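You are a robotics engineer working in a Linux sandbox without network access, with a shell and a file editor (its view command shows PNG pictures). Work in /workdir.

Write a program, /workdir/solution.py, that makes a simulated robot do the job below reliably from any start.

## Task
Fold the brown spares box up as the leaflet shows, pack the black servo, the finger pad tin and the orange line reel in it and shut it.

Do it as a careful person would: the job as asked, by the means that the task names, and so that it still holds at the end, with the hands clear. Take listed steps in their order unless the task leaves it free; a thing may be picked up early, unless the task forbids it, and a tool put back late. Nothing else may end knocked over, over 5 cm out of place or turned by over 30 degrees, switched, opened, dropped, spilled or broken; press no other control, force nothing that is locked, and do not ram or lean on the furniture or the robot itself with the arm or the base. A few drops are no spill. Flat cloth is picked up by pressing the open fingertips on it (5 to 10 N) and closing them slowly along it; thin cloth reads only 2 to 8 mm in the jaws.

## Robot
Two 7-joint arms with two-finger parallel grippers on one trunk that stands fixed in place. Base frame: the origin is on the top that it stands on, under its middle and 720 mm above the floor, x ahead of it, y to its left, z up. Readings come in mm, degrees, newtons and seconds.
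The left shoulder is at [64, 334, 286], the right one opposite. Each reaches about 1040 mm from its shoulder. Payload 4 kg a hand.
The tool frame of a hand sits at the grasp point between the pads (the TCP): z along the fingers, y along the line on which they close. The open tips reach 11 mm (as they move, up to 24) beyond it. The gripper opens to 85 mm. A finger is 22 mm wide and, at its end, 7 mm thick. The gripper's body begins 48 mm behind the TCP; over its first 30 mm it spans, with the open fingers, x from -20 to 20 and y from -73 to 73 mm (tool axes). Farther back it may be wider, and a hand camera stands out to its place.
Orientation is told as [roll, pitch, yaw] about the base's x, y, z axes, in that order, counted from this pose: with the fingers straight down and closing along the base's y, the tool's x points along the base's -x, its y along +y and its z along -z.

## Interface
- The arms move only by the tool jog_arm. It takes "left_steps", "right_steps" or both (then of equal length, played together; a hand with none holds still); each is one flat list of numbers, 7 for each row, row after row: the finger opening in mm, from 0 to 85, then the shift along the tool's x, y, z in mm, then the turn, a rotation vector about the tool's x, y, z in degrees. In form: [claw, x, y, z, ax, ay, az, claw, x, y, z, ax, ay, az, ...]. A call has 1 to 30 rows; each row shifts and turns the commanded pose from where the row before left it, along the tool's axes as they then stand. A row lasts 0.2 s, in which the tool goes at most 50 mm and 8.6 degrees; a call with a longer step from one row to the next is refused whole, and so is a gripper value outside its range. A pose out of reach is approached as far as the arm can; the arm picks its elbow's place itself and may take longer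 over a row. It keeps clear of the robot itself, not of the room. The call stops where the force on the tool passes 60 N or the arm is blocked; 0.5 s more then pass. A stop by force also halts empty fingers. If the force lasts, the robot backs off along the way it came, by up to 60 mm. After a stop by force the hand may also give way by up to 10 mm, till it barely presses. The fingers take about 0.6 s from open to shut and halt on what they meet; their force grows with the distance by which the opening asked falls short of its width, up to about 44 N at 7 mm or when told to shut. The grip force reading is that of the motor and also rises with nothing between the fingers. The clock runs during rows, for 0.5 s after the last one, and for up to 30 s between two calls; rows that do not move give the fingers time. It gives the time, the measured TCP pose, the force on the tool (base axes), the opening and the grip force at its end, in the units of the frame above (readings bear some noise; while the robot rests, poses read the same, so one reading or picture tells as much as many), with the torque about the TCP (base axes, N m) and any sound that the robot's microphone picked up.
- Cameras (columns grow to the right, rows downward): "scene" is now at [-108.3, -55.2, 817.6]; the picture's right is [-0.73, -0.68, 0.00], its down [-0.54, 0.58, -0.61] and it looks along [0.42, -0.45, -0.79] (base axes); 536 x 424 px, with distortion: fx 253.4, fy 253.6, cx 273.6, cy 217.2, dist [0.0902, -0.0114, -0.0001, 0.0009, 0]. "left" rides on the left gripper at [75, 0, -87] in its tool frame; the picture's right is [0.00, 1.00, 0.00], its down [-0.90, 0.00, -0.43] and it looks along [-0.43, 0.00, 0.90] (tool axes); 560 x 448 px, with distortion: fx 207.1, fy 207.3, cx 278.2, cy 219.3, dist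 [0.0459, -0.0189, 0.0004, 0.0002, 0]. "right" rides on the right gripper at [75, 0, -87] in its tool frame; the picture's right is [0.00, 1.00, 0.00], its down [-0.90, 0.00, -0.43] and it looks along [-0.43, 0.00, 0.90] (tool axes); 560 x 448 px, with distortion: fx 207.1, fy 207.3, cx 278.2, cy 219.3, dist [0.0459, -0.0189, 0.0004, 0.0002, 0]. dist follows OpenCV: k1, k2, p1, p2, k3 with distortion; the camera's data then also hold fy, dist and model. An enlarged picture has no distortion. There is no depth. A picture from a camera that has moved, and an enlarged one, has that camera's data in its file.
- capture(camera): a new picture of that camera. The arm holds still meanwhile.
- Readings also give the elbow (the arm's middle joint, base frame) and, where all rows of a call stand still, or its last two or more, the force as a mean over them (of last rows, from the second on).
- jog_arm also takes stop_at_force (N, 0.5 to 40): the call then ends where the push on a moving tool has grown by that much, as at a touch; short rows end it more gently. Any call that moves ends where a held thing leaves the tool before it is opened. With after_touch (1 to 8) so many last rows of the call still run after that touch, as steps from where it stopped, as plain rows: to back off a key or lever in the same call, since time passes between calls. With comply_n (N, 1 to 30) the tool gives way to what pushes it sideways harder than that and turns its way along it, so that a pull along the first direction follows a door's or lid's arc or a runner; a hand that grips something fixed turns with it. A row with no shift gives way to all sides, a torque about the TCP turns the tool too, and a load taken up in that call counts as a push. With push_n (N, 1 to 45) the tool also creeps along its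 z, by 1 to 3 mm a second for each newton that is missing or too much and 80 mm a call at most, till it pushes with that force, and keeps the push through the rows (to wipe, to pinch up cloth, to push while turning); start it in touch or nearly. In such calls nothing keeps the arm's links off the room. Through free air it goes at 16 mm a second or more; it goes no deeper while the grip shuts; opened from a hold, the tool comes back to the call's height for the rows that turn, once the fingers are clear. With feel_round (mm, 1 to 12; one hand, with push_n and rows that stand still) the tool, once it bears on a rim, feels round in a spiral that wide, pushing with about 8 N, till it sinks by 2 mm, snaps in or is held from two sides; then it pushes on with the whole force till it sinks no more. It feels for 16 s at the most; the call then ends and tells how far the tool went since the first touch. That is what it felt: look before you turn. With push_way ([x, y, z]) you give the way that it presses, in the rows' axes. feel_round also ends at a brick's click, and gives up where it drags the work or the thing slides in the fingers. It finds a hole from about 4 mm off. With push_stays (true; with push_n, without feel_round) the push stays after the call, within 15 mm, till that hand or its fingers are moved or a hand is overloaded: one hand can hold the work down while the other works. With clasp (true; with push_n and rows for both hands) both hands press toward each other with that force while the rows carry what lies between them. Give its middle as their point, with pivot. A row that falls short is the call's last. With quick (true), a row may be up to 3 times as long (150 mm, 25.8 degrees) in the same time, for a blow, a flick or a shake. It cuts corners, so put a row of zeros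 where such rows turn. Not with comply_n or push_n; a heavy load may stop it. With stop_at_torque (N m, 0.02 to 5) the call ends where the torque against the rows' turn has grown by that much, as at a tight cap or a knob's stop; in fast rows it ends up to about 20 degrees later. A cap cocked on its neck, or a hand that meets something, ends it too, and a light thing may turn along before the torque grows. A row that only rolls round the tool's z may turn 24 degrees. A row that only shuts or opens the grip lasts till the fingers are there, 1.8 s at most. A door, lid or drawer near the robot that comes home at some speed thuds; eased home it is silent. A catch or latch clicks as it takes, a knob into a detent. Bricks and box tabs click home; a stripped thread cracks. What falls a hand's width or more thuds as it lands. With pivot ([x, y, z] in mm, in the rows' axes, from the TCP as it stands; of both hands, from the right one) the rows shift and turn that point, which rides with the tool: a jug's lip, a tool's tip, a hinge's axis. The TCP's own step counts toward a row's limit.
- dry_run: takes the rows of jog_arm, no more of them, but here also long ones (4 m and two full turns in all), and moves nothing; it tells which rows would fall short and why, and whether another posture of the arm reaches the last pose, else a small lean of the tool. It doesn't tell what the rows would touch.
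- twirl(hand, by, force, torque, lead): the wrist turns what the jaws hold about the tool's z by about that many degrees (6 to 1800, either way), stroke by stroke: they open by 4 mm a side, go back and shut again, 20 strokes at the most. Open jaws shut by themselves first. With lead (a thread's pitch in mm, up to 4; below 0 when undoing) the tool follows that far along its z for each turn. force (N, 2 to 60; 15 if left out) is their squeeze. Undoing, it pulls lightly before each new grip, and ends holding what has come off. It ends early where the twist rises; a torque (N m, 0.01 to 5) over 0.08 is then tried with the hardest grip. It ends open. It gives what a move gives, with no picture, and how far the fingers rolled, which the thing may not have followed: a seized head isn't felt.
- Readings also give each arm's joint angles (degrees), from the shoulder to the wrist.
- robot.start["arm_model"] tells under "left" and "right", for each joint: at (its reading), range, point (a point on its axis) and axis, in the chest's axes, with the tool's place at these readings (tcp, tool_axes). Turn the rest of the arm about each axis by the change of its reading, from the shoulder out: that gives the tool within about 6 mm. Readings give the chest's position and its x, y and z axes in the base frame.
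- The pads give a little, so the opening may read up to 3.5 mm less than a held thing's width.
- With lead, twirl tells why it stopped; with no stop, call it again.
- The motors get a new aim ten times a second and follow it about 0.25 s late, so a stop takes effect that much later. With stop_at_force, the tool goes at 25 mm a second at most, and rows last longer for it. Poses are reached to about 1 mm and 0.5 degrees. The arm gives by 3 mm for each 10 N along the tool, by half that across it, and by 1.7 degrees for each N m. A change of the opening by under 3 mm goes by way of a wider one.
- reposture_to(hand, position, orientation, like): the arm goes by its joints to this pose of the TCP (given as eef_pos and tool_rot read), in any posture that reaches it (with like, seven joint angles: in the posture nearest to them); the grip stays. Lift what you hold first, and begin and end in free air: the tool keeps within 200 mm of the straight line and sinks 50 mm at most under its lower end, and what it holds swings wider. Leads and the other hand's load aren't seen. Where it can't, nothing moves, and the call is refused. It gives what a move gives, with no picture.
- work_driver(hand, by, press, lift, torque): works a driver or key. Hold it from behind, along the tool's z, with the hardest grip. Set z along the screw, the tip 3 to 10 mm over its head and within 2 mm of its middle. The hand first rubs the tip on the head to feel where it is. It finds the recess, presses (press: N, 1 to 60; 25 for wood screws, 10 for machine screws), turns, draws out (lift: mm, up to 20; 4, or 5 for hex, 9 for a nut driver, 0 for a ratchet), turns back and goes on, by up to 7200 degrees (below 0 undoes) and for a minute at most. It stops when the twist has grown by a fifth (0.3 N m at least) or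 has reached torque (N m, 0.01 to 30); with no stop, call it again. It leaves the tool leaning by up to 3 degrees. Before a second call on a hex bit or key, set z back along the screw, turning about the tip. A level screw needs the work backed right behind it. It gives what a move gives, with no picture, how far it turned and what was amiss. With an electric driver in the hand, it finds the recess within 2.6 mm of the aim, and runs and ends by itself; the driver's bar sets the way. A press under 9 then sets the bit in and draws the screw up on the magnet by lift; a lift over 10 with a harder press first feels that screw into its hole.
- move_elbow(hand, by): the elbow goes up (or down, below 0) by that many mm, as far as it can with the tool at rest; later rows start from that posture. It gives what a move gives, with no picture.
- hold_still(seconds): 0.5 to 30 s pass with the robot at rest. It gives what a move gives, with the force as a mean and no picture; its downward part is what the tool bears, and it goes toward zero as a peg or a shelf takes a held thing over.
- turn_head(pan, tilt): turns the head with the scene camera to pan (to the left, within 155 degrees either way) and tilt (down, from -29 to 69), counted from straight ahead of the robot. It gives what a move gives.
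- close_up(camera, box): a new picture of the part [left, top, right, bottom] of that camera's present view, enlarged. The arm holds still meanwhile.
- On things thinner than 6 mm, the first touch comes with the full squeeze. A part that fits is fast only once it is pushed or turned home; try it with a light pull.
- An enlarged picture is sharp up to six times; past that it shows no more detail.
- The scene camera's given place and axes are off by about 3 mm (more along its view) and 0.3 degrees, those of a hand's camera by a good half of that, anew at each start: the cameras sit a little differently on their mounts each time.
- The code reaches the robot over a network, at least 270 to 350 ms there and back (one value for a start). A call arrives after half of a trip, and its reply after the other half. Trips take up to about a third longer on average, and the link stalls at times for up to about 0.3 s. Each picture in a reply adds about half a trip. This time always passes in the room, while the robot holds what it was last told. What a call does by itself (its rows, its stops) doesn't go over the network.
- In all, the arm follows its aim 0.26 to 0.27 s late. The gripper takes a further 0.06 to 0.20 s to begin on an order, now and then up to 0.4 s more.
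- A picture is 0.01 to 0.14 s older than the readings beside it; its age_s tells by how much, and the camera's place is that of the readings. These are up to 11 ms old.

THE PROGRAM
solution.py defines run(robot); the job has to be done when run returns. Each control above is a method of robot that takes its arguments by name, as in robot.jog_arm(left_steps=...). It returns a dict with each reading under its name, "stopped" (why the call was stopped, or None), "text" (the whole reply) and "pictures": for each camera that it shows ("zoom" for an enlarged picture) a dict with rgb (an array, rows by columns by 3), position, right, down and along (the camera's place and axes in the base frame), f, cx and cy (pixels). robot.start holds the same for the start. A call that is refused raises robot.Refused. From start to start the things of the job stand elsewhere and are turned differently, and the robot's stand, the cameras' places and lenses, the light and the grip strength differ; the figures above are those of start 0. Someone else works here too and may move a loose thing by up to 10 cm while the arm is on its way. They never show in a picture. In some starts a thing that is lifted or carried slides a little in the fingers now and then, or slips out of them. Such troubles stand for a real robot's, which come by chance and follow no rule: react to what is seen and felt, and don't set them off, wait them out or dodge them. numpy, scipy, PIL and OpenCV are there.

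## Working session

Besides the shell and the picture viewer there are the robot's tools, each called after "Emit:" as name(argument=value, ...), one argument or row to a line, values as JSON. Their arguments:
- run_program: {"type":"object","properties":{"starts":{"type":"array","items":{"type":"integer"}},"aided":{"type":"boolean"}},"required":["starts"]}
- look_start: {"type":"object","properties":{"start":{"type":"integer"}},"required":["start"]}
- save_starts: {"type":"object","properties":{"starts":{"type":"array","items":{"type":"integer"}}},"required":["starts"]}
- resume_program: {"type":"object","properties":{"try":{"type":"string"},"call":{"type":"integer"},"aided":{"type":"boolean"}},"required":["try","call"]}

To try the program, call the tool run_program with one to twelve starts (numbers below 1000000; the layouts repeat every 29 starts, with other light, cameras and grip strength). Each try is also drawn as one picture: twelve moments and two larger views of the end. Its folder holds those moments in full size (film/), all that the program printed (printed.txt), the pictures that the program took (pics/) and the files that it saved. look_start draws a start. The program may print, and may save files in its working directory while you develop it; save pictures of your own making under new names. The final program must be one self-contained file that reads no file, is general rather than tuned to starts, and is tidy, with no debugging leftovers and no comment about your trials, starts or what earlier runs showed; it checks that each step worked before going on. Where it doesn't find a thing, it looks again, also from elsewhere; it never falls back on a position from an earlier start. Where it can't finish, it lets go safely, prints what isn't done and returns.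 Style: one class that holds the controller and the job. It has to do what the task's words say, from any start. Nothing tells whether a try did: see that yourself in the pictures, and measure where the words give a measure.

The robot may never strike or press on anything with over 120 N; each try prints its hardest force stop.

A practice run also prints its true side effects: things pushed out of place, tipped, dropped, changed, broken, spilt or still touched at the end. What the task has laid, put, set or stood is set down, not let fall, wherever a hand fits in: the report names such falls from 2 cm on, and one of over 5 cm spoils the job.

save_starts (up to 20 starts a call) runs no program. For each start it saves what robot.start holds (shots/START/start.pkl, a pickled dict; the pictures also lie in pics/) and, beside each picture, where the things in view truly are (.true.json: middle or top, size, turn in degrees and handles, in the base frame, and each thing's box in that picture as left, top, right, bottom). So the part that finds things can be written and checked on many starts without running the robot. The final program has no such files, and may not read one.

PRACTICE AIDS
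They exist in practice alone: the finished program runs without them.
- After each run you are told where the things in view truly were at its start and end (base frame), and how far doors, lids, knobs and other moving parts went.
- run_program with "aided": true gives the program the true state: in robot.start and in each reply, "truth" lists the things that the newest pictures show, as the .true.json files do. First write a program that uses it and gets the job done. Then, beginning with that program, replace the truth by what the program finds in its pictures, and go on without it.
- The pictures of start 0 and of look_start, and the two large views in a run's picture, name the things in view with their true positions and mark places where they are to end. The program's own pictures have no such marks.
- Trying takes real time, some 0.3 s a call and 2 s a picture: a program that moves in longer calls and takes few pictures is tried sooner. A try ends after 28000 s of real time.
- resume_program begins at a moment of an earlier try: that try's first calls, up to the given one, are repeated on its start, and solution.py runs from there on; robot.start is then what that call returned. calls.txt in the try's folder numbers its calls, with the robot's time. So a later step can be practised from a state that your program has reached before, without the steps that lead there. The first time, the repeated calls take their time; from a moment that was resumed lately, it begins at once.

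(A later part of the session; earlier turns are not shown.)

```bash
cd /workdir; wc -l src/*.py; cat src/a_head.py src/b_init.py src/c_plan.py
```

```text
   167 src/a_head.py
    22 src/b_init.py
   281 src/c_plan.py
   336 src/d_see.py
   256 src/e_move.py
   175 src/f_carry.py
   159 src/g_drag.py
   118 src/g_place.py
   289 src/h_fold.py
   105 src/i_job.py
  1908 total
"""Folds the spares box, packs the servo, the tin and the reel in it and shuts it.

Lengths are in mm, angles in degrees, forces in N. The box frame has its origin in the
middle of the box floor, x to the right, y toward the lid and z up.
"""
import itertools
from collections import namedtuple

import cv2
import numpy as np
from scipy.spatial.transform import Rotation

X, Y, Z = np.eye(3)
DOWN = np.diag([-1.0, 1.0, -1.0])
CIRCLE = np.array([(np.cos(a), np.sin(a)) for a in np.arange(16) * np.pi / 8])
HANDS = ("left", "right")
OTHER = {"left": "right", "right": "left"}

# Arm and hand. Balls are x, y, z, radius in the tool frame; the first four are the fingers.
UPPER_ARM, FOREARM, WRIST_TO_TCP = 421.0, 314.0, 309.5
TIP = np.array([11.0, 6.3, 24.2])
HAND_BALLS = np.array([
    (0, 3, 12, 13), (0, -3, 12, 13), (0, 3, -8, 15), (0, -3, -8, 15),
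    (0, 20, -28, 20), (0, -20, -28, 20), (0, 42, -58, 24), (0, -42, -58, 24),
    (0, 0, -62, 26), (0, 0, -105, 43), (77, 0, -95, 24), (-40, 0, -95, 25), (0, 0, -155, 45),
    (50, 0, -152, 31), (0, 0, -205, 46), (0, 0, -258, 47), (0, 0, -310, 50)], float)
BALL_SPREAD = np.array([.5, -.5, .5, -.5, .45, -.45, .12, -.12] + [0] * 9)

# The leaflet stands as an A: half its length, half its foot, how far its ridge is set back, and its height.
LEAFLET = (210.0, 96.5, 45.0, 265.0)

# How far things stand out from the upper part of the back wall, and how high a hand waits over the card.
PEGS, HOVER = 120.0, 60.0

# The things to pack: name -> (opening of the jaws round it, radius that it takes up, height).
SERVO, REEL, TIN = "black servo", "orange line reel", "finger pad tin"
ITEMS = {SERVO: (72.0, 32.0, 20.0), TIN: (70.0, 24.5, 19.0), REEL: (70.0, 25.0, 19.0)}
SERVO_BLOCKS = ((20, -18.5, 18.5), (27, 8, 10.5))
SERVO_LABEL = np.array([(x, y, 20) for x in (-15.5, 15.5) for y in (-16.5, 6)])

# The colour of each thing's top and of its underside, with the least share of it on a spot.
ITEM_COLOURS = {SERVO: (("purple", .12), ("black", .35)), REEL: (("orange", .12),), TIN: (("white", .3), ("grey", .5))}

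# How far a hand may be held back from its aim before its arm counts as blocked.
MOST_GIVE = 32.0

# The blank: panel -> (parent, a point of its crease, direction away from the parent, outline).
CARD, WALL = 3.0, 9.5
PANELS = {
    "floor": (None, (0, 0), (0, 1), [(-91.5, -96.5), (91.5, -96.5), (91.5, 96.5), (-91.5, 96.5)]),
    "front wall": ("floor", (0, -96.5), (0, -1), [(-93, -96.5), (-93, -145.7), (93, -145.7), (93, -96.5)]),
    "wall top": ("front wall", (0, -145.7), (0, -1), [(-91, -145.7), (-88.5, -152.3), (88.5, -152.3), (91, -145.7)]),
    "inner wall": ("wall top", (0, -152.3), (0, -1), [(-88.5, -152.3), (-86, -199.2), (86, -199.2), (88.5, -152.3)]),
    "back wall": ("floor", (0, 96.5), (0, 1), [(-91.5, 96.5), (91.5, 96.5), (91.5, 145.9), (-91.5, 145.9)]),
    "lid": ("back wall", (0, 145.9), (0, 1), [(-88, 145.9), (88, 145.9), (88, 329), (-88, 329)]),
    "lid flap": ("lid", (0, 329), (0, 1), [(-83, 329), (83, 329), (72, 371), (-72, 371)]),
}
for _name, _s in (("right", 1), ("left", -1)):
    for _panel, _parent, _point, _out, _outline in (
            ("side", "floor", (91.5, 0), (1, 0), [(91.5, -93.3), (140.7, -93.3), (140.7, 93.3), (91.5, 93.3)]),
            ("front ear", _name + " side", (116.5, -93.3), (0, -1),
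             [(94.5, -93.3), (94.5, -153), (128, -153), (138.5, -133), (138.5, -93.3)]),
            ("back ear", _name + " side", (116.5, 93.3), (0, 1),
             [(94.5, 93.3), (138.5, 93.3), (138.5, 130), (128, 149.5), (94.5, 149.5)]),
            ("lid wing", "lid", (87.5, 250), (1, 0),
             [(87.5, 152), (103, 156), (117, 167), (126, 182), (129, 197), (129, 307), (87.5, 323)])):
        PANELS[f"{_name} {_panel}"] = (_parent, (_s * _point[0], _point[1]), (_s * _out[0], _out[1]),
                                       [(_s * x, y) for x, y in _outline][::_s])

# Each panel as points along its edges, on both faces.
PANEL_POINTS = {
    name: np.array([(*point, z) for a, b in zip(outline, outline[1:] + outline[:1]) for z in (0, CARD)
                    for point in np.linspace(a, b, int(np.hypot(*np.subtract(a, b)) / 50) + 1, endpoint=False)])
    for name, (_, _, _, outline) in PANELS.items()}

# The folds in the leaflet's order; within a stage the order is free.
STAGES = (("right side", "left side"), ("right front ear", "left front ear", "right back ear", "left back ear"),
          ("front wall",), ("right lid wing", "left lid wing", "lid flap"), ("back wall",), ("lid",))
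TRAY = ("right side", "left side", "right front ear", "left front ear", "front wall", "wall top", "inner wall")
BACK_EARS = STAGES[1][2:]

# The angles at which a step leaves the panels that it moves.
FOLDED = {"front wall": dict.fromkeys(TRAY + BACK_EARS, 90), "lid flap": {"lid flap": 58}, "back wall": {"back wall": 24, "lid": 5},
          "lid": dict.fromkeys(("back wall", "lid", "lid flap"), 90)}
for _name in ("right", "left"):
    _ears = _name + " front ear", _name + " back ear"
    FOLDED[_name + " side"] = {_name + " side": 85, **dict.fromkeys(_ears, -37)}
    FOLDED.update({_ear: {_ear: 86} for _ear in _ears}, **{_name + " lid wing": {_name + " lid wing": 100}})

# How far a flap is bent over and for how many rows it is held there, and the least angle at which a panel counts as folded
# (the lid's together with the back wall's).
OVERBEND = {"side": (161, 0), "wing": (176, 7), "flap": (110, 0)}
LEAST_ANGLE = {"side": 68, "ear": 45, "front wall": 75, "wing": 72, "flap": 35, "back wall": 11, "lid": 166}

# Where the things go in the box frame: clear of the wings, of the flap and of the finger that holds the floor.
PACKED = {SERVO: (0, 50, CARD), TIN: (-34, -6, CARD), REEL: (34, -6, CARD)}

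# The fingertips' ways over the front strip: y, z, and the forces that they bear outward and upward.
# The first lifts the front wall along, so that the strip breaks at the crease nearer to it and its tabs will reach the floor.
ROLL_START = ((-206, 24, 0, 0), (-206, 0, 0, 4), (-199, 0, 10, 3), (-198, 7, 10, 0), (-193.5, 21, 7, 1), (-185.5, 37, 6, 1),
              (-175.5, 51, 6, 2), (-162, 60, 5, 2), (-154, 62, 4, 1))
ROLL_OVER = ((-208, 48, 0, 0), (-206, 3, 0, 0), (-195, 3, 6, 0), (-188, 13, 8, 0), (-172, 23, 6, 0), (-145, 33, 6, 0), (-136, 46, 5, 0),
             (-124, 56, 4, 0), (-108, 64, 3, 1), (-92, 69, 3, 1), (-74, 70, 2, 2), (-58, 66, 2, 3))
ROLL_AGAIN = ((-175, 50, 0, 0), (-160, 25, 0, 0), (-130, 30, 2, 0), (-115, 38, 3, 0), (-106, 46, 3, 0), (-104, 53, 3, 0), (-97, 59, 3, 2),
              (-88, 62, 3, 3), (-74, 63, 2, 3), (-58, 63, 2, 3))

# The way over the wall and down astride it: y of the hand's middle, z of the fingertips, the opening, and the force that they bear upward.
OVER_WALL = ((-67, 62, 0, 4), (-75, 61, 16, 4, 9), (-83, 61, 32, 4, 9), (-91, 61, 48, 4, 9), (-99, 61, 64, 4, 9), (-99, 43, 64, 6))
ASTRIDE = ((-91, 41, 46, 6), (-86.5, 36, 33, 7), (-86.5, 5, 33, 4))

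# Other angles at which some steps may leave their panels: the front strip and the lid spring back, or the wrong crease bends.
OUTCOMES = {
    "front wall": (TRAY[4:], ((8, 40, 8), (50, 49, 20), (48, 52, 52), (46, 38, 64), (50, 14, 76), (19, 18, 80))),
    "back wall": (("back wall", "lid"), ((80, 4), (50, 4), (26, 25), (0, 25))),
    "lid": (("back wall", "lid", "lid flap"), ((86, 72, 45), (68, 60, 45), (50, 52, 45), (50, 55, 8), (26, 36, 45), (80, 4, 45))),
}

# The fingertips' way behind the lid: y, z, and how far above them the lid's end lies on the fingers.
BEHIND_LID = np.array([
    (350, 180, 0), (348, 38, 0), (321, 38, 24), (296, 94, 24), (258, 140, 24), (209, 175, 24),
    (154, 192, 24), (93, 190, 0), (50, 175, 0), (24, 146, 0), (22, 110, 0), (44, 78, 0), (68, 63, 0)], float)

# Where a hand is told to be, how wide, and the longest shift in a row on the way there.
Aim = namedtuple("Aim", "p R width step", defaults=(0.0, 45.0))


def vec(*parts):
    return np.array(parts, float)


def unit(v):
    return v / np.maximum(np.linalg.norm(v, axis=-1, keepdims=True), 1e-9)


def turn(axis, angle):
    """Rotation matrices about an axis; axis and angle may be stacks."""
    return Rotation.from_rotvec(unit(np.asarray(axis, float)) * np.radians(angle)[..., None]).as_matrix()


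def dot(a, b):
    return (a * b).sum(-1)


def apply(R, v):
    return (R @ v[..., None])[..., 0]


def wrap(angle):
    return (angle + 180) % 360 - 180


def heading_of(axes):
    return np.degrees(np.arctan2(axes[1, 0], axes[0, 0]))


def finger_reach(width):
    """How far the fingertips reach beyond the TCP at that opening."""
    return np.sqrt(57.5 ** 2 - (width / 2 - 5.5) ** 2) - 33


class Setback(Exception):
    """A step did not work out this time."""


class Lost(Setback):
    """A thing is not where it was thought to be; the plan for the folds still stands."""


class BoxJob:
    """Controls both arms and does the job."""

    def __init__(self, robot):
        self.robot = robot
        self.reply = start = robot.start
        self.chest, self.arm_model = np.array(start["chest position"]), start["arm_model"]
        self.shoulder = {hand: self.chest + vec(*self.arm_model[hand]["point"][0][:2], 0) for hand in HANDS}
        self.head = head = np.array(start["pictures"]["scene"]["position"])
        self.posts = [(s * (1, 1, 0), s, 52) for s in self.shoulder.values()]
        self.posts += [(vec(0, 0, 0), vec(0, 0, 90), 50), (vec(-10, 0, 110), vec(35, 0, 110), 40),
                       (vec(0, 0, 110), head * .7, 25), (head * .7, head, 45)]
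        self.radii = np.r_[HAND_BALLS[:, 3], [47] * 3, [52] * 4]
        self.table = self.leaflet = self.place = self.plan = None
        self.shaped = None, None
        self.angles, self.items, self.steps, self.scores, self.done = {}, {}, {}, {}, []
        self.carrying = self.pinching = None
        self.packed, self.fallen, self.barred = set(), {}, []
        self.guesses, self.clicks = [{}], 0
        self.rolled = self.bumped = False
        self.aim = {hand: Aim(*self.pose(hand), min(start[hand + "_gripper_width"], 85.0)) for hand in HANDS}
    # ------------------------------------------------------------------ room and clearance

    def posture(self, hand, p, R):
        """The wrist, the elbow and the tool's roll at these tool poses, and how far the arm is inside its joint ranges."""
        shoulder, tool = self.shoulder[hand], R[..., 2]
        wrist = p - WRIST_TO_TCP * tool
        span = wrist - shoulder
        length = np.linalg.norm(span, axis=-1)
        ahead = unit(span * (1, 1, 0))
        bend = np.clip((UPPER_ARM ** 2 + length ** 2 - FOREARM ** 2) / (2 * UPPER_ARM * length), -1, 1)
        tilt = np.pi / 2 - np.arcsin(span[..., 2] / length) - np.arccos(bend)
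        elbow = shoulder + UPPER_ARM * (np.sin(tilt)[..., None] * ahead + np.cos(tilt)[..., None] * Z)
        fore = unit(wrist - elbow)
        hinge = unit(np.cross(fore, tool))
        swing = np.degrees(np.arccos(np.clip(dot(hinge, np.cross(Z, ahead)), -1, 1)))
        pitch = np.degrees(np.arccos(np.clip(dot(fore, tool), -1, 1)))
        roll = np.degrees(np.arctan2(dot(hinge, R[..., 0]), -dot(hinge, R[..., 1])))
        ease = np.minimum.reduce([length - 258, 712 - length, 2 * (112 - pitch), 2 * (pitch - 6), 95 - swing,
                                  165 - np.abs(roll), 3 * (np.degrees(tilt) + 2)])
        return wrist, elbow, roll, ease

    def arm_shape(self, hand, p, R, width=0.0):
        """Balls that fill the arm at these tool poses, and how far it is inside its joint ranges."""
        wrist, elbow, _, ease = self.posture(hand, p, R)
        for spot in (spot for arm, spot in self.barred if arm == hand):
            ease = np.minimum(ease, np.linalg.norm(wrist - spot, axis=-1) - 50)
        share = vec(.25, .5, .75, 1)[:, None]
        balls = np.concatenate([self.hand_balls(p, R, width),
                                wrist[..., None, :] + share * (elbow - wrist)[..., None, :],
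                                elbow[..., None, :] + share[:3] * (self.shoulder[hand] - elbow)[..., None, :]], -2)
        return balls, ease

    def leaflet_gap(self, points):
        """Distance of points from the A-shaped leaflet."""
        half, foot, lean, top = LEAFLET
        local = (points - self.leaflet[0]) @ self.leaflet[1]
        y, z = np.abs(local[..., 1] - lean), local[..., 2]
        foot = np.where(local[..., 1] < lean, foot + lean, foot - lean)
        slope = np.hypot(foot, top)
        across = (y * top + (z - top) * foot) / slope
        beyond = np.maximum(((z - top) * top - y * foot) / slope, 0)
        side = np.where(beyond > 0, np.hypot(across, beyond), across)
        end = np.abs(local[..., 0]) - half
        return np.where((side > 0) & (end > 0), np.hypot(side, end), np.maximum(side, end))

    def trunk_gap(self, points):
        """Distance of points from the camera mast and the feet of both arms."""
        gaps = []
        for a, b, radius in self.posts:
            t = np.clip(dot(points - a, b - a) / dot(b - a, b - a), 0, 1)
            gaps.append(np.linalg.norm(points - a - t[..., None] * (b - a), axis=-1) - radius)
        return np.minimum.reduce(gaps)

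    def table_gaps(self, points):
        """Distances of points inside the table's edges; the last edge is the open one at the robot."""
        return self.table[:, 2] - points[..., :2] @ self.table[:, :2].T

    def room_gaps(self, hand, balls):
        """Least distances of an arm from the leaflet, the trunk, the table top and the walls.

        Fingertips that work at the table's level also have to be inside its open edge.
        """
        n = len(HAND_BALLS) + 4
        keep, edges = np.minimum(self.radii[:, None], self.table_gaps(self.shoulder[hand])[:3] - 40), self.table_gaps(balls)
        edges[..., 1] -= np.clip(1.5 * (balls[..., 2] - 420), 0, PEGS)
        return [(self.leaflet_gap(balls) - self.radii - 8).min(-1), (self.trunk_gap(balls[..., :n, :]) - self.radii[:n]).min(-1),
                np.minimum((balls[..., 4:, 2] - self.radii[4:]).min(-1), np.where(balls[..., 0, 2] < 20, edges[..., 0, 3], 99)),
                (edges[..., :3] - keep).min((-1, -2))]

    def room_gap(self, hand, balls):
        return np.minimum.reduce(self.room_gaps(hand, balls))

    def ball_gap(self, a, b):
        """Least distance between two sets of arm balls."""
        n = a.shape[-2]
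        square = dot(a, a)[..., :, None] + dot(b, b)[..., None, :] - 2 * a @ np.swapaxes(b, -1, -2)
        return (np.sqrt(np.maximum(square, 0)) - self.radii[:n, None] - self.radii[:n]).min((-1, -2))

    @staticmethod
    def panel_frames(angles):
        """For each panel, the turn and shift that take it from the flat blank to its folded place."""
        frames = {"floor": (np.eye(3), np.zeros(3))}
        for name, (parent, point, out, _) in PANELS.items():
            if parent:
                R0, t0 = frames[parent]
                R, pivot = turn(np.cross((*out, 0), Z), angles.get(name, 0.0)), vec(*point, CARD / 2)
                frames[name] = R0 @ R, t0 + R0 @ (pivot - R @ pivot)
        return frames

    def card_gap(self, balls, angles, skip=()):
        """Least distance of arm balls, given in the box frame, from the panels that stand up."""
        gap = np.full(balls.shape[:-2], 999.0)
        for name, (R, t) in self.panel_frames(angles).items():
            if name not in skip and np.abs(R - np.eye(3)).max() > .05:
                outline = np.array(PANELS[name][3])
                low, high = vec(*outline.min(0), 0), vec(*outline.max(0), CARD)
                local = (balls - t) @ R
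                away = np.linalg.norm(local - np.clip(local, low, high), axis=-1)
                gap = np.minimum(gap, (away - self.radii[:balls.shape[-2]]).min(-1))
        return gap

    @staticmethod
    def hand_balls(p, R, width=0.0):
        local = HAND_BALLS[:, :3] + np.multiply.outer(width, np.outer(BALL_SPREAD, Y))
        return p[..., None, :] + local @ np.swapaxes(R, -1, -2)

    # ------------------------------------------------------------------ ways to hold and to push

    @staticmethod
    def tool_turn(heading, lean):
        """Tool axes with the camera toward heading and the wrist leant along the vector lean, by its length."""
        lean = np.asarray(lean, float)
        tilt = np.radians(np.stack([-lean[..., 1], lean[..., 0], 0 * lean[..., 0]], -1))
        return Rotation.from_rotvec(tilt).as_matrix() @ turn(Z, np.asarray(heading) + 180.0) @ DOWN

    def tool_turns(self, heading, x, y):
        """The same for arrays of headings and of leans toward x and y."""
        heading, x, y = np.broadcast_arrays(heading, x, y)
        return self.tool_turn(heading.ravel(), np.c_[x.ravel(), y.ravel()]).reshape(*heading.shape, 3, 3)

    @staticmethod
    def keyed(keys, **more):
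        """Ways of one hand with the poses that are checked for clearance, picked from its paths."""
        return dict(more, p=np.stack([p[:, k] for (p, _), k in keys], 1), R=np.stack([R[:, k] for (_, R), k in keys], 1))

    @staticmethod
    def tip_offset(R, out=None):
        """From the spot that the shut fingertips touch to the TCP: on a floor, or on an edge that faces out."""
        corners = R @ (TIP * [(1, 1, 1), (1, -1, 1), (-1, 1, 1), (-1, -1, 1)]).T
        offset = -R[..., 2] * TIP[2]
        offset[..., 2] = -corners[..., 2, :].min(-1)
        if out is not None:
            offset = offset - out * (dot(offset, out) + (out @ corners).min(-1))[..., None]
        return offset

    def holds(self, spots, angles, count=260, most=30):
        """A fixed random choice of ways to press on these spots of the card."""
        rng = np.random.default_rng(1)
        n = count * 4
        spot = np.array(spots, float)[rng.integers(len(spots), size=n)]
        way, size = rng.uniform(0, 2 * np.pi, n), most * np.sqrt(rng.uniform(0, 1, n))
        R = self.tool_turn(rng.integers(8, size=n) * 45.0, size[:, None] * np.stack([np.cos(way), np.sin(way)], 1))
        p = spot + self.tip_offset(R)
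        free = np.flatnonzero(self.card_gap(self.hand_balls(p, R), angles) > 5)[:count]
        return dict(spot=spot[free], p=p[free, None], R=R[free, None], cost=(size[free] / 12) ** 2)

    def pair_up(self, push, hold, angles, skip, line=None):
        """A step: its pushes, its holds, and how well each push goes with each hold."""
        if push["R"].ndim == 3:
            push["R"] = np.repeat(push["R"][:, None], push["p"].shape[1], 1)
        pushing = self.hand_balls(push["p"], push["R"], push.get("width", 0))
        holding = self.hand_balls(hold["p"], hold["R"])
        gap = np.array([self.ball_gap(balls, holding).min(1) for balls in pushing])
        gap = np.minimum(gap, 10 + 3 * self.card_gap(pushing, angles, skip).min(1)[:, None])
        cost = push["cost"][:, None] + hold["cost"]
        if line is not None:
            off = np.abs(dot(push["spot"][:, None] - hold["spot"], line))
            gap, cost = np.where(off <= 25, gap, -99), cost + (off / 15) ** 2
        return dict(push=push, hold=hold, gap=gap, cost=cost)

    def flap_step(self, name, angles):
        """Ways to lift a long flap by its edge and to fold it right over."""
        parent, point, out, outline = PANELS[name]
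        point, out = vec(*point, 0), vec(*out, 0)
        along = np.cross(Z, out)
        depth = (np.array(outline) @ out[:2]).max() - point @ out
        stations = np.linspace(-1, 1, 5) * (36 if "wing" in name else 60 if "side" in name else 45)
        station, flip, lean = np.array(list(itertools.product(stations, (0, 180), (-24, -12, 0, 12, 24)))).T
        R = self.tool_turn(np.degrees(np.arctan2(out[1], out[0])) + flip, lean[:, None] * along[:2] + out[:2])
        spot = point + station[:, None] * along
        keys = np.array([(depth + 12) * out + 60 * Z, (depth + 12) * out + Z, -(depth - 9) * out + 8 * Z, -(depth - 12) * out + 75 * Z])
        push = dict(spot=spot, R=R, p=(spot + self.tip_offset(R, out))[:, None] + keys,
                    depth=depth + 0 * lean, cost=(lean / 12) ** 2 + (station / 60) ** 2)
        spots = [point + s * along - d * out + CARD * Z for s in stations for d in (120, 140, 155, 164)]
        return self.pair_up(push, self.holds(spots, angles), angles, [name], along)

    def ear_step(self, name, angles):
        """Ways to sweep an ear round its crease.

        The flat of the fingers turns with the ear and leans back, so that the tips push it low down;
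        pushed higher, it would tip the side in and dig into the card under it.
        """
        side, end = np.sign(PANELS[name][1])
        flip, (outward, endward) = np.repeat((0, 180), 7), np.array(2 * [
            (5, 7), (1, 10), (11, 6), (11, 12), (2, 19), (12, 20), (2, 29)]).T
        ear = np.linspace(-58, 160, 15)
        R = self.tool_turns(flip[:, None] + side * end * np.clip(ear, 5, 55), side * outward[:, None], end * endward[:, None])
        ear = np.radians(ear)[:, None]
        along = np.cos(ear) * end * Y - np.sin(ear) * side * X
        ahead = -np.cos(ear) * side * X - np.sin(ear) * end * Y
        rise = 42 * R[..., 2] / R[..., 2, 2, None] * (1, 1, 0)
        flat, edge = np.abs(dot(R[..., 0], ahead)), np.abs(dot(R[..., 1], ahead))
        lead = TIP[0] * flat + np.maximum(TIP[1] * edge, 19 * edge + dot(rise, ahead)) + CARD / 2
        radius = 42 - dot(rise, along) * np.clip(ear[:, 0] - 1, 0, 1)
        path = vec(side * 91.5, end * 93.3, 5.5) + radius[..., None] * along - lead[..., None] * ahead + self.tip_offset(R)
        nudge = vec(side * 93, end * 72, 28) + self.tip_offset(R[:, 0], side * X)
        push = self.keyed([((path, R), k) for k in (0, 0, 7, 14)] + [((nudge[:, None], R), 0)], path=path, turns=R,
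                          cost=(outward / 9) ** 2 + ((endward - 8) / 9) ** 2)
        push["p"][:, 0] += 62 * Z
        spots = [(x, y, CARD) for x in (-45, 0, 45) for y in ((-60,) if self.packed else (-70, -35, 0, 35, 70))]
        return self.pair_up(push, self.holds(spots, angles), angles, [name, PANELS[name][0]])

    def front_step(self, angles):
        """Ways to lift the front strip, roll it over the ears, turn the hand and pinch the wall."""
        station, flip, twist, lean = np.array(list(itertools.product((-15, 0, 15), (-90, 90), (-90, 90), (-18, -12, -6, 0, 6, 12, 18)))).T
        R = self.tool_turns(flip[:, None] + np.outer(twist, (0, 0, 0, .5, 1, 1)), lean[:, None], vec(-1, -1, -1, 0, 0, 0))
        spot = station[:, None] * X
        keys = vec((0, -222, 60), (0, -222, 1), (0, -67, 62), (0, -67, 62), (0, -67, 62), (0, -90, 8))
        push = dict(spot=spot, R=R, p=spot[:, None] + self.tip_offset(R) + keys, cost=(lean / 9) ** 2)
        spots = [(x, y, CARD) for x in (-30, -15, 0, 15, 30) for y in (50, 65, 80)]
        return self.pair_up(push, self.holds(spots, angles), angles, ["front wall", "wall top", "inner wall"], X)

    def back_step(self, angles):
        """Ways to pinch a wing and to raise the lid by it, which creases the back wall."""
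        side, flip, back = np.array(list(itertools.product((-1, 1), (90, -90), (-8, 4, 16)))).T
        side, flip, back, late = [np.repeat(a, 3) for a in (side, flip, back)] + [np.tile((-16, -4, 8), len(side))]
        wall = np.array([0, 13, 26, 39, 52, 64, 76, 56, 36])
        R = self.tool_turns(flip[:, None], 0, back[:, None] + (late - back)[:, None] * wall / 76)
        wall = np.radians(wall)[:, None]
        R = np.array([turn(np.cos(wall) * Y + np.sin(wall) * Z, -9 * s) for s in side]) @ R
        pads = (96.5 + 196 * np.cos(wall) - 28 * np.sin(wall)) * Y + (1.5 + 196 * np.sin(wall) + 28 * np.cos(wall)) * Z
        path = pads + 83 * side[:, None, None] * X - 11 * R[..., 2], R
        push = self.keyed([(path, k) for k in (0, 0, 3, 6)], path=path[0], turns=R, width=36.0,
                          cost=((back - late - 18) / 12) ** 2 + ((back - 6) / 12) ** 2)
        push["p"][:, 0] += 60 * Z
        hold = self.holds([(x, -60, CARD) for x in (-40, 0, 40)], angles, 120, 24)
        return self.pair_up(push, hold, angles, ["right lid wing", "left lid wing"])

    def lid_step(self, angles):
        """Ways to push the back wall home from behind and to fold the lid over,
        while the other hand backs the front wall and then guides the flap in.

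        The lid takes the slope of the lower edge of the fingertips that clamp it at its hinge.
        """
        heading, back, aside = np.array([
            (heading, back, aside) for heading in (62, 90, 118, -90) for back in ((10, 18, 26) if heading > 0 else (24,))
            for aside in (-20, -10, 0, 10, 20)]).T
        R = self.tool_turns(heading[:, None], aside[:, None], back[:, None] + np.zeros(len(BEHIND_LID)))
        marks = BEHIND_LID[:, :2] @ (Y, Z) - np.outer(np.tan(np.radians(back)), BEHIND_LID[:, 2])[..., None] * Y
        behind = marks + self.tip_offset(R, Y), R
        slant = aside / np.tan(np.radians(heading))
        R = self.tool_turns(heading[:, None], aside[:, None], vec(19, 11, 3) - slant[:, None])
        clamp = vec(0, 89, 54.5) - TIP[2] * R[..., 2] + TIP[1] * np.clip(8 * R[..., 2:, 1], -1, 1) * R[..., 1], R
        keys = [(behind, k) for k in (0, 1, 7, 9, 10)] + [(clamp, 0), (clamp, 2)]
        push = self.keyed(keys, cost=(aside / 11) ** 2 + ((back - 18) / 14) ** 2 + 4 * (np.abs(heading) != 90))
        (push["behind"], push["behind turns"]), (push["clamp"], push["clamp turns"]) = behind, clamp
        heading, aside = np.array(list(itertools.product((-90, 90), (-24, -12, 0, 12, 24)))).T
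        R = self.tool_turns(heading[:, None], aside[:, None], np.outer(-22 - 14 * (heading > 0), (1, 0)))
        front = vec((0, -98, 32), (0, -83, 55.5)) + self.tip_offset(R, -Y), R
        hold = self.keyed([(front, k) for k in (0, 0, 0, 0, 0, 1, 1)], cost=(aside / 14) ** 2 + (heading > 0) * 5)
        return self.pair_up(push, hold, {**angles, "back wall": 0}, ["lid flap", "right lid wing", "left lid wing"])

    def rate_step(self, step, place, enough=-99.0):
        """The best way to do a step with the box at this place: score, pushing hand, push and hold."""
        origin, axes = place
        push, hold = step["push"], step["hold"]
        best = (-99.0, None, None, None)
        for hand in HANDS:
            pushing, ease = self.arm_shape(hand, origin + push["p"] @ axes.T, axes @ push["R"], push.get("width", 0))
            can_push = ease.min(1)
            i = np.flatnonzero(can_push > enough)
            can_push = np.minimum(can_push[i], self.room_gap(hand, pushing[i]).min(1)) if len(i) else i
            if not len(i) or can_push.max() <= enough:
                continue
            holding, ease = self.arm_shape(OTHER[hand], origin + hold["p"] @ axes.T, axes @ hold["R"])
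            j = np.flatnonzero(ease.min(1) > enough)
            if not len(j):
                continue
            can_hold = np.minimum(ease[j], self.room_gap(OTHER[hand], holding[j])).min(1)
            gap = np.minimum(np.minimum(can_push[:, None], can_hold), step["gap"][np.ix_(i, j)])
            cost = step["cost"][np.ix_(i, j)]
            score = np.minimum(gap, 35) - cost
            a, b = np.unravel_index(np.argsort(-score, axis=None)[:24], score.shape)
            apart = np.minimum(self.ball_gap(pushing[i[a]], holding[j[b]]).min(1),
                               self.ball_gap(pushing[i[a], 0], holding[j[b], 0] + HOVER * Z)) - 10
            score = np.minimum(np.minimum(gap[a, b], apart), 35) - cost[a, b]
            k = np.argmax(score)
            if score[k] > best[0]:
                best = (score[k], hand, i[a[k]], j[b[k]])
        return best
```

```bash
cd /workdir; cat src/d_see.py
```

```text
    # ------------------------------------------------------------------ seeing

    def view(self, picture):
        """A picture freed of distortion, as its projection and masks of the kinds of colour.

        Colours are judged against the green of the table. What the robot hides is left out.
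        """
        lens = np.array([(picture["f"], 0, picture["cx"]), (0, picture.get("fy", picture["f"]), picture["cy"]), (0, 0, 1)])
        rgb = cv2.GaussianBlur(picture["rgb"].astype(np.float32), (0, 0), .7) + 4
        rgb = cv2.undistort(rgb, lens, vec(*picture.get("dist", (0,) * 5)))
        seen = cv2.erode((rgb.min(-1) > 3.9).astype(np.uint8), np.ones((3, 3), np.uint8))
        rgb = np.maximum(rgb, 4)
        a, b = np.log(rgb[..., 1] / rgb[..., 0]), np.log(rgb[..., 1] / rgb[..., 2])
        green = (a > .18) & (a < .55) & (b > .1) & (rgb[..., 1] > 45)
        a0, b0, g0 = [np.median(c[green]) for c in (a, b, rgb[..., 1])] if green.sum() > 2000 else (.33, .25, 100)
        a, b, light = a - a0, b - b0, rgb.max(-1) / g0
        view = dict(eye=vec(*picture["position"]), matrix=lens @ [picture["right"], picture["down"], picture["along"]])
        view["seen"], view["table"] = seen, (np.abs(a) < .15) & (np.abs(b) < .15) & (light > .25) & (seen > 0)
        seen[self.silhouette(view, self.robot_shapes()) > 0] = 0
        for centre, radius in self.robot_balls():
            u, v, depth = self.project(view, centre)
            if depth > radius + 15 and np.hypot(u - lens[0, 2], v - lens[1, 2]) < 3 * lens[0, 0]:
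                stretch = np.linalg.norm(centre - view["eye"]) / depth
                cv2.circle(seen, (int(u), int(v)), int(lens[0, 0] * radius * stretch / depth), 0, -1)
        seen = seen > 0
        card = np.clip(-(a + .25) / .12, -1, 1) * (seen & (a > -.72) & (a < .32) & (b > -.13) & (b < .65) & (light > .1))
        view.update(seen=seen, card=card, green=seen & (a > -.15), ground=view["table"] | (card > .9) & (b > 0) & (a > -.62),
                    white=seen & (np.abs(a + .32) < .12) & (b < -.06) & (b > -.35) & (light > .7),
                    orange=seen * (b > -.05) * np.clip(-(a + .57) / .15, 0, 1) * np.clip(2 * light - 1, 0, 1),
                    purple=seen & (a < -.3) & (b < -.42))
        neutral = seen & (np.abs(a + .29) < .15) & (b > -.45)
        view.update(black=neutral & (b < -.08) & (light < .9), grey=neutral & (b < -.02) & (light > .7))
        return view

    def robot_shapes(self):
        """Convex bodies that cover the feet of the arms, and the fingers as they stand."""
        bodies = [np.array([foot + (*(radius * point), z) for point in CIRCLE for z in np.linspace(0, top[2], 8)])
                  for foot, top, radius in self.posts[:2]]
        for hand in HANDS:
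            (p, R), half = self.pose(hand), self.reply[hand + "_gripper_width"] / 2
            tip = finger_reach(2 * half)
            cuts = [(13, half - 2, half + 9, tip + 1), (14, half - 2, half + 13, tip - 30),
                    (13, half - 2, half + 24, tip - 33), (25, 0, 80, -72)]
            cuts = np.array([[(x, y, z) for x in (-a, a) for y in (b, c)] for a, b, c, z in cuts]).reshape(2, 8, 3)
            bodies += [p + body * (1, side, 1) @ R.T for body in cuts for side in (-1, 1)]
        return bodies

    def robot_balls(self):
        """Middles and radii of balls that cover the mast, and the arms down to the fingers."""
        bars, balls = self.posts[2:-1], []
        for hand in HANDS:
            p, R = self.pose(hand)
            elbow = vec(*self.reply[hand + "_elbow"])
            bars += [(self.shoulder[hand], elbow, 62), (elbow, p - WRIST_TO_TCP * R[:, 2], 54)]
            balls += zip(self.hand_balls(p, R)[8:], HAND_BALLS[8:, 3] + 2)
        return balls + [(centre, radius) for a, b, radius in bars for centre in np.linspace(a, b, 24)]

    def look(self, *cameras):
        views = [self.view(self.call("capture", camera=camera)["pictures"][camera]) for camera in cameras]
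        return [self.crop(view) for view in views] if self.leaflet else views

    def crop(self, view):
        """Leaves out of a view what lies beyond the table's walls, and the leaflet."""
        grid = self.table_grid(0.0, 20.0)
        top = self.silhouette(view, [grid[self.table_gaps(grid).min(-1) > 5]])
        leaflet = np.concatenate(self.leaflet_shape(vec(*self.leaflet[0][:2], heading_of(self.leaflet[1]))))
        middle = leaflet.mean(0)
        free = top > self.silhouette(view, [leaflet + 22 * unit(leaflet - middle)])
        return {key: value * free if np.shape(value) == free.shape else value for key, value in view.items()}

    @staticmethod
    def project(view, points):
        """Pixel columns, rows and depths of base frame points."""
        u, v, depth = np.moveaxis((points - view["eye"]) @ view["matrix"].T, -1, 0)
        return u / np.maximum(depth, 1), v / np.maximum(depth, 1), depth

    def sample(self, view, image, points):
        """Values of an image of this view at base frame points; zero outside it."""
        u, v, depth = self.project(view, points)
        rows, columns = image.shape
        inside = (depth > 1) & (u > 0) & (v > 0) & (u < columns - 1) & (v < rows - 1)
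        return image[np.clip(v + .5, 0, rows - 1).astype(int), np.clip(u + .5, 0, columns - 1).astype(int)] * inside

    def silhouette(self, view, bodies):
        """The mask of what these convex bodies, each a set of points, cover in a view."""
        mask = np.zeros(view["seen"].shape, np.uint8)
        u, v, depth = self.project(view, np.concatenate(bodies))
        pixels, first = (16 * np.c_[u, v]).astype(np.int32), 0
        for body in bodies:
            part = slice(first, first + len(body))
            ahead, first = pixels[part][depth[part] > 10], part.stop
            if len(ahead) > 2:
                cv2.fillConvexPoly(mask, cv2.convexHull(ahead), 1, shift=4)
        return mask

    def fit(self, views, scores, shape, start, strides, finest, doubt=lambda q: 0):
        """Finds the x, y, turn and further angles at which a shape covers most of what the scores favour.

        Gives them with that sum, and with the share of the covered scores that agree.
        """
        scores = [score.astype(np.float32) for score in scores]
        moves = [m for m in itertools.product((-1, 0, 1), repeat=3) if any(m)]
        moves = np.pad(sorted(moves, key=np.count_nonzero), ((0, 0), (0, len(start) - 3)))
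        moves = np.r_[moves, np.eye(len(start))[3:], -np.eye(len(start))[3:]] * strides

        def covered(q, images):
            bodies = shape(q)
            masks = [self.silhouette(view, bodies) for view in views]
            return sum(cv2.mean(image, mask)[0] * cv2.countNonZero(mask) for image, mask in zip(images, masks))

        q, best, scale = start, covered(start, scores) - doubt(start), 1.0
        while scale >= finest:
            before = best
            for move in moves * scale:
                while True:
                    worth = covered(q + move, scores) - doubt(q + move)
                    if worth <= best + .5:
                        break
                    q, best = q + move, worth
            scale = scale if best > before + 5 / scale ** .5 else scale / 2
        return q, best, covered(q, scores) / max(covered(q, [np.abs(score) for score in scores]), 1)

    def table_grid(self, height, spacing=8.0):
        return np.stack(np.broadcast_arrays(np.arange(-500, 1250, spacing)[:, None], np.arange(-1150, 1150, spacing), height), -1)

    def find_table(self, views):
        """The table top as four edges (outward normal, offset), the long one at the robot last."""
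        grid = self.table_grid(0.0)
        top = np.any([self.sample(view, view["table"], grid) for view in views], 0)
        top = cv2.morphologyEx(top.astype(np.uint8), cv2.MORPH_OPEN, np.ones((5, 5), np.uint8))
        count, labels, stats, _ = cv2.connectedComponentsWithStats(top)
        points = grid[np.isin(labels, [i for i in range(1, count) if stats[i, 4] > 400])][:, :2]
        if len(points) < 2000:
            raise Setback("the table top was not seen")
        angles = np.radians(np.arange(0, 90, .5))[:, None] + np.arange(4) * np.pi / 2
        normals = np.stack([np.cos(angles), np.sin(angles)], -1)
        offsets = np.percentile(normals @ points[::3].T, 99.7, axis=-1) + 4
        best = np.argmin((offsets[:, 0] + offsets[:, 2]) * (offsets[:, 1] + offsets[:, 3]))
        edges = np.c_[normals[best], offsets[best]]
        front = np.argmin(edges[:, 2] + 3 * (edges[:, 2] + np.roll(edges[:, 2], 2)))
        self.table = np.roll(edges, 3 - front, 0)

    def densest(self, views, images, height, size, spacing=8.0, near=(0 * Z, np.inf)):
        """The spot over the table, within a circle, around which these images of the views hold most, and their share there."""
        grid = self.table_grid(height, spacing)
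        found = [self.sample(view, image.astype(np.float32), grid) for view, image in zip(views, images)]
        found = np.max(found, 0).clip(0) + np.min(found, 0).clip(None, 0)
        free = (self.table_gaps(grid).min(-1) > 0) & (self.trunk_gap(grid * (1, 1, 0)) > 0)
        found, free = (cv2.GaussianBlur(np.float32(image), (0, 0), size / spacing / 3) for image in (found * free, free))
        found = found / np.maximum(free, .4) * (np.linalg.norm((grid - near[0])[..., :2], axis=-1) < near[1])
        return grid.reshape(-1, 3)[np.argmax(found)] * (1, 1, 0), found.max()

    @staticmethod
    def placed(bodies, q):
        """Bodies shifted and turned to a place given as x, y and turn."""
        c, s = np.cos(np.radians(q[2])), np.sin(np.radians(q[2]))
        return [body @ ((c, s, 0), (-s, c, 0), (0, 0, 1)) + (q[0], q[1], 0) for body in bodies]

    def leaflet_shape(self, q):
        half, foot, lean, top = LEAFLET
        faces = [np.array([(x, side * foot * (1 - t) + lean * t, top * t) for x in np.linspace(-half, half, 6) for t in (0, .5, 1)])
                 for side in (-1, 1)]
        return self.placed(faces, q)

    def find_leaflet(self, views):
        """Finds the leaflet anywhere, or sees whether it has been pushed off its known place."""
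        scores = [view["white"] * 1.0 - view["green"] for view in views]
        if self.leaflet:
            q = known = vec(*self.leaflet[0][:2], heading_of(self.leaflet[1]))
        else:
            spot, known = self.densest(views, [view["white"] for view in views], 130.0, 250)[0], None
            fits = [self.fit(views, scores, self.leaflet_shape, vec(*spot[:2], yaw), (48, 48, 12), .25) for yaw in range(0, 360, 45)]
            q = max(fits, key=lambda f: f[1])[0]
        q, _, agreed = self.fit(views, scores, self.leaflet_shape, q, (12, 12, 3), .1,
                                lambda q: 0 if known is None else 3 * self.travel(known, q))
        if agreed > .7:
            self.leaflet = vec(*q[:2], 0), turn(Z, q[2])
        elif known is None:
            raise Setback("the leaflet was not seen")

    def box_shape(self, q, angles):
        """The panels as sets of points, with the middle of the blank at a slide place."""
        key = tuple(angles.items())
        if key != self.shaped[0]:
            frames = self.panel_frames(angles)
            self.shaped = key, [PANEL_POINTS[name] @ R.T + t - 85 * Y for name, (R, t) in frames.items()]
        return self.placed(self.shaped[1], q)

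    def fit_box(self, views, start, angles, stride, finest):
        """Fits the box's place and, in fine strides, the panels that may sag; gives the sum, both and the agreeing share."""
        locked = TRAY if "front wall" in self.done else ()
        loose = [name for name in angles if name not in locked and stride < 10]
        scores, begun = [view["card"] for view in views], vec(*start, *(angles[name] for name in loose))

        def bent(q):
            return {**angles, **dict(zip(loose, q[3:]))}

        q, worth, _ = self.fit(views, scores, lambda q: self.box_shape(q, bent(q)), begun,
                               stride * vec(1, 1, .25, *[1.5] * len(loose)), finest / stride,
                               lambda q: 2 * np.square(q - begun)[3:].sum())
        shape = self.box_shape(q, bent(q))
        masks = [self.silhouette(view, shape) for view in views]
        wrong = sum(np.clip(score * (1 - 2.0 * mask), 0, 1).sum() for score, mask in zip(scores, masks))
        return worth, q[:3], bent(q), 1 - wrong / max(sum(score.clip(0).sum() for score in scores), 1)

    def search_box(self, views, *known):
        """The rough slide place of the box, near the known ones or anywhere on the table."""
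        spot = self.densest(views, [view["card"] > .5 for view in views], 0.0, 400)[0]
        yaws = known[0][2] + vec(-45, 0, 45) if known else range(0, 360, 45)
        starts = [*known, *(vec(*spot[:2], yaw) for yaw in yaws)]
        fits = [self.fit_box(views, q, angles, 48, 6) for q in starts for angles in self.guesses]
        return max(fits, key=lambda f: f[0])[1]

    def find_box(self, cameras, earlier=()):
        """Looks at the box, finds its place, and puts first the guess at its panels' angles that fits best; gives the views.

        Where the outline does not agree with the pictures, the head looks too and the search goes wider.
        """
        views, q = [*earlier, *self.look(*cameras)], self.as_slide(self.place)
        for least in (.975, .94, .88):
            if least == .94:
                q = self.fit_box(views, q, self.guesses[0], 24, 3)[1]
            if least == .88:
                self.face(self.place[0])
                views += self.look("scene")
                q = self.search_box(views, q)
            fits = [self.fit_box(views, q, angles, 4, .5) for angles in self.guesses]
            best = int(np.argmax([fit[0] + 250 * (k == 0) for k, fit in enumerate(fits)]))
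            _, q, angles, agreed = fits[best]
            if agreed > least:
                self.relocate(q)
                self.angles = angles
                self.guesses.insert(0, self.guesses.pop(best))
                return views
        raise Setback("the box was not seen")

    def relocate(self, q):
        """Takes a slide place as the place of the box; what lies in it has gone with it."""
        origin, axes = self.from_slide(q)
        for name in filter(self.is_inside, self.items):
            (centre, yaw), turned = self.items[name], axes @ self.place[1].T
            self.items[name] = origin + turned @ (centre - self.place[0]), yaw + heading_of(turned)
        self.place = origin, axes

    def face(self, point):
        """Turns the head toward a point on the table."""
        x, y, z = point - self.head
        self.call("turn_head", pan=float(np.clip(np.degrees(np.arctan2(y, x)), -120, 120)),
                  tilt=float(np.clip(np.degrees(np.arctan2(-z, np.hypot(x, y))), 35, 62)))

    def item_shape(self, name, q, level):
        """A thing as convex bodies; of the tin only its top, as its side mirrors the table."""
        radius, height = ITEMS[name][1:]
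        heights = (height,) if name == TIN else (0, height)
        if name == SERVO:
            outlines = [[(x, y) for x in (-a, a) for y in (b, c)] for a, b, c in SERVO_BLOCKS]
        else:
            outlines = [radius * CIRCLE]
        return self.placed([np.array([(x, y, level + z) for x, y in outline for z in heights]) for outline in outlines], q)

    def beside(self, view, name):
        """The mask of the other things in a view."""
        return self.silhouette(view, [Z[None]] + [body for other, (centre, yaw) in self.items.items() if other != name
                                                  for body in self.item_shape(other, vec(*centre[:2], yaw), centre[2])])

    def spot_item(self, name, views):
        """Finds a thing roughly, by its colour; one that has fallen may lie upside down. Tells whether it was seen."""
        for k, (colour, enough) in enumerate(ITEM_COLOURS[name][:1 + (name in self.fallen)]):
            near = (self.place[0], 110) if name in self.packed else (self.fallen[name], 260) if k else (self.place[0], np.inf)
            marks = [view[colour] - 3.0 * (view["orange"] + view["purple"]) * (name == TIN) for view in views]
            if k:
                marks = [mark * (1 - self.beside(view, name)) - .6 * view["table"] for mark, view in zip(marks, views)]
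            spot, share = self.densest(views, marks, ITEMS[name][2], 45, 4.0, near)
            if name in self.items:
                known, there = self.densest(views, marks, ITEMS[name][2], 45, 4.0, (self.items[name][0], 35))
                spot = known if there > max(enough, .6 * share) else spot
            if share > enough:
                self.items[name] = spot + CARD * self.on_card(spot) * Z, self.items.get(name, (None, 0.0))[1]
                return True
        return False

    def find_item(self, name, views):
        """Finds a thing in close views and fits its outline; tells whether it was seen."""
        if not self.spot_item(name, views):
            return False
        spot = self.items[name][0]
        grounds = [view["ground"] | view["green"] & (name == TIN) for view in views]
        scores = [(view["seen"] > ground + self.beside(view, name)) * 1.0 - ground for view, ground in zip(views, grounds)]

        def off_label(q):
            label = self.placed([SERVO_LABEL + spot[2] * Z], q)
            return 5 * sum(np.count_nonzero(view["purple"] > self.silhouette(view, label)) for view in views if name == SERVO)

        fits = [self.fit(views, scores, lambda q: self.item_shape(name, q, spot[2]), vec(*spot[:2], yaw),
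                         (4, 4, 12 * (name == SERVO)), .1, off_label) for yaw in (range(0, 360, 45) if name == SERVO else [0])]
        q, _, agreed = max(fits, key=lambda f: f[1])
        if agreed > .35 and np.linalg.norm(q[:2] - spot[:2]) < 28:
            self.items[name] = vec(*q[:2], spot[2]), q[2]
        return True

    def on_card(self, spot):
        x, y, _ = (spot - self.place[0]) @ self.place[1]
        return abs(x) < 92 and -97 < y < 329

    def lookout(self, views, visited):
        """The hand and a new pose from which to see most of the table that these views do not show well."""
        grid = self.table_grid(10.0, 40.0)
        grid = grid[(self.table_gaps(grid).min(-1) > 20) & (self.leaflet_gap(grid) > 0) & (self.trunk_gap(grid) > 20)]
        shown = [self.sample(view, view["seen"], grid) * np.interp(np.linalg.norm(grid - view["eye"], axis=1), (450, 700), (1, .85))
                 for view in views]
        q = np.array(list(itertools.product(np.arange(-120, 121, 20), (300, 420, 540), (290, 400), [0], [0], [0])), float)
        best = []
        for hand in HANDS:
            p, R = self.from_polar(hand, q)
            gain = np.exp(-(np.linalg.norm((p[:, None] - grid)[..., :2], axis=-1) / 220) ** 2) @ (1 - np.max(shown, 0))
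            gain *= self.air_gaps(hand, p, R, self.aim[hand].width, self.aim[OTHER[hand]]).min(-1) > 15
            for place in visited:
                gain *= np.clip(np.linalg.norm((p - place)[:, :2], axis=1) / 250, 0, 1) ** 2
            best.append((gain.max(), hand, Aim(p[np.argmax(gain)], R[np.argmax(gain)], self.aim[hand].width)))
        return max(best, key=lambda entry: entry[0])[1:]

    def seek_items(self, views):
        """Looks for the things whose places are not known, from ever other places."""
        visited = []
        while True:
            missing = [name for name in ITEMS if name not in self.items and not self.spot_item(name, views)]
            if not missing:
                return
            if len(visited) > 6:
                raise Setback(f"the {missing[0]} was not seen")
            hand, aim = self.lookout(views, visited)
            visited.append(aim.p)
            self.bring({hand: aim})
            self.face(aim.p * (1, 1, 0))
            views = views + self.look(hand, "scene")
```

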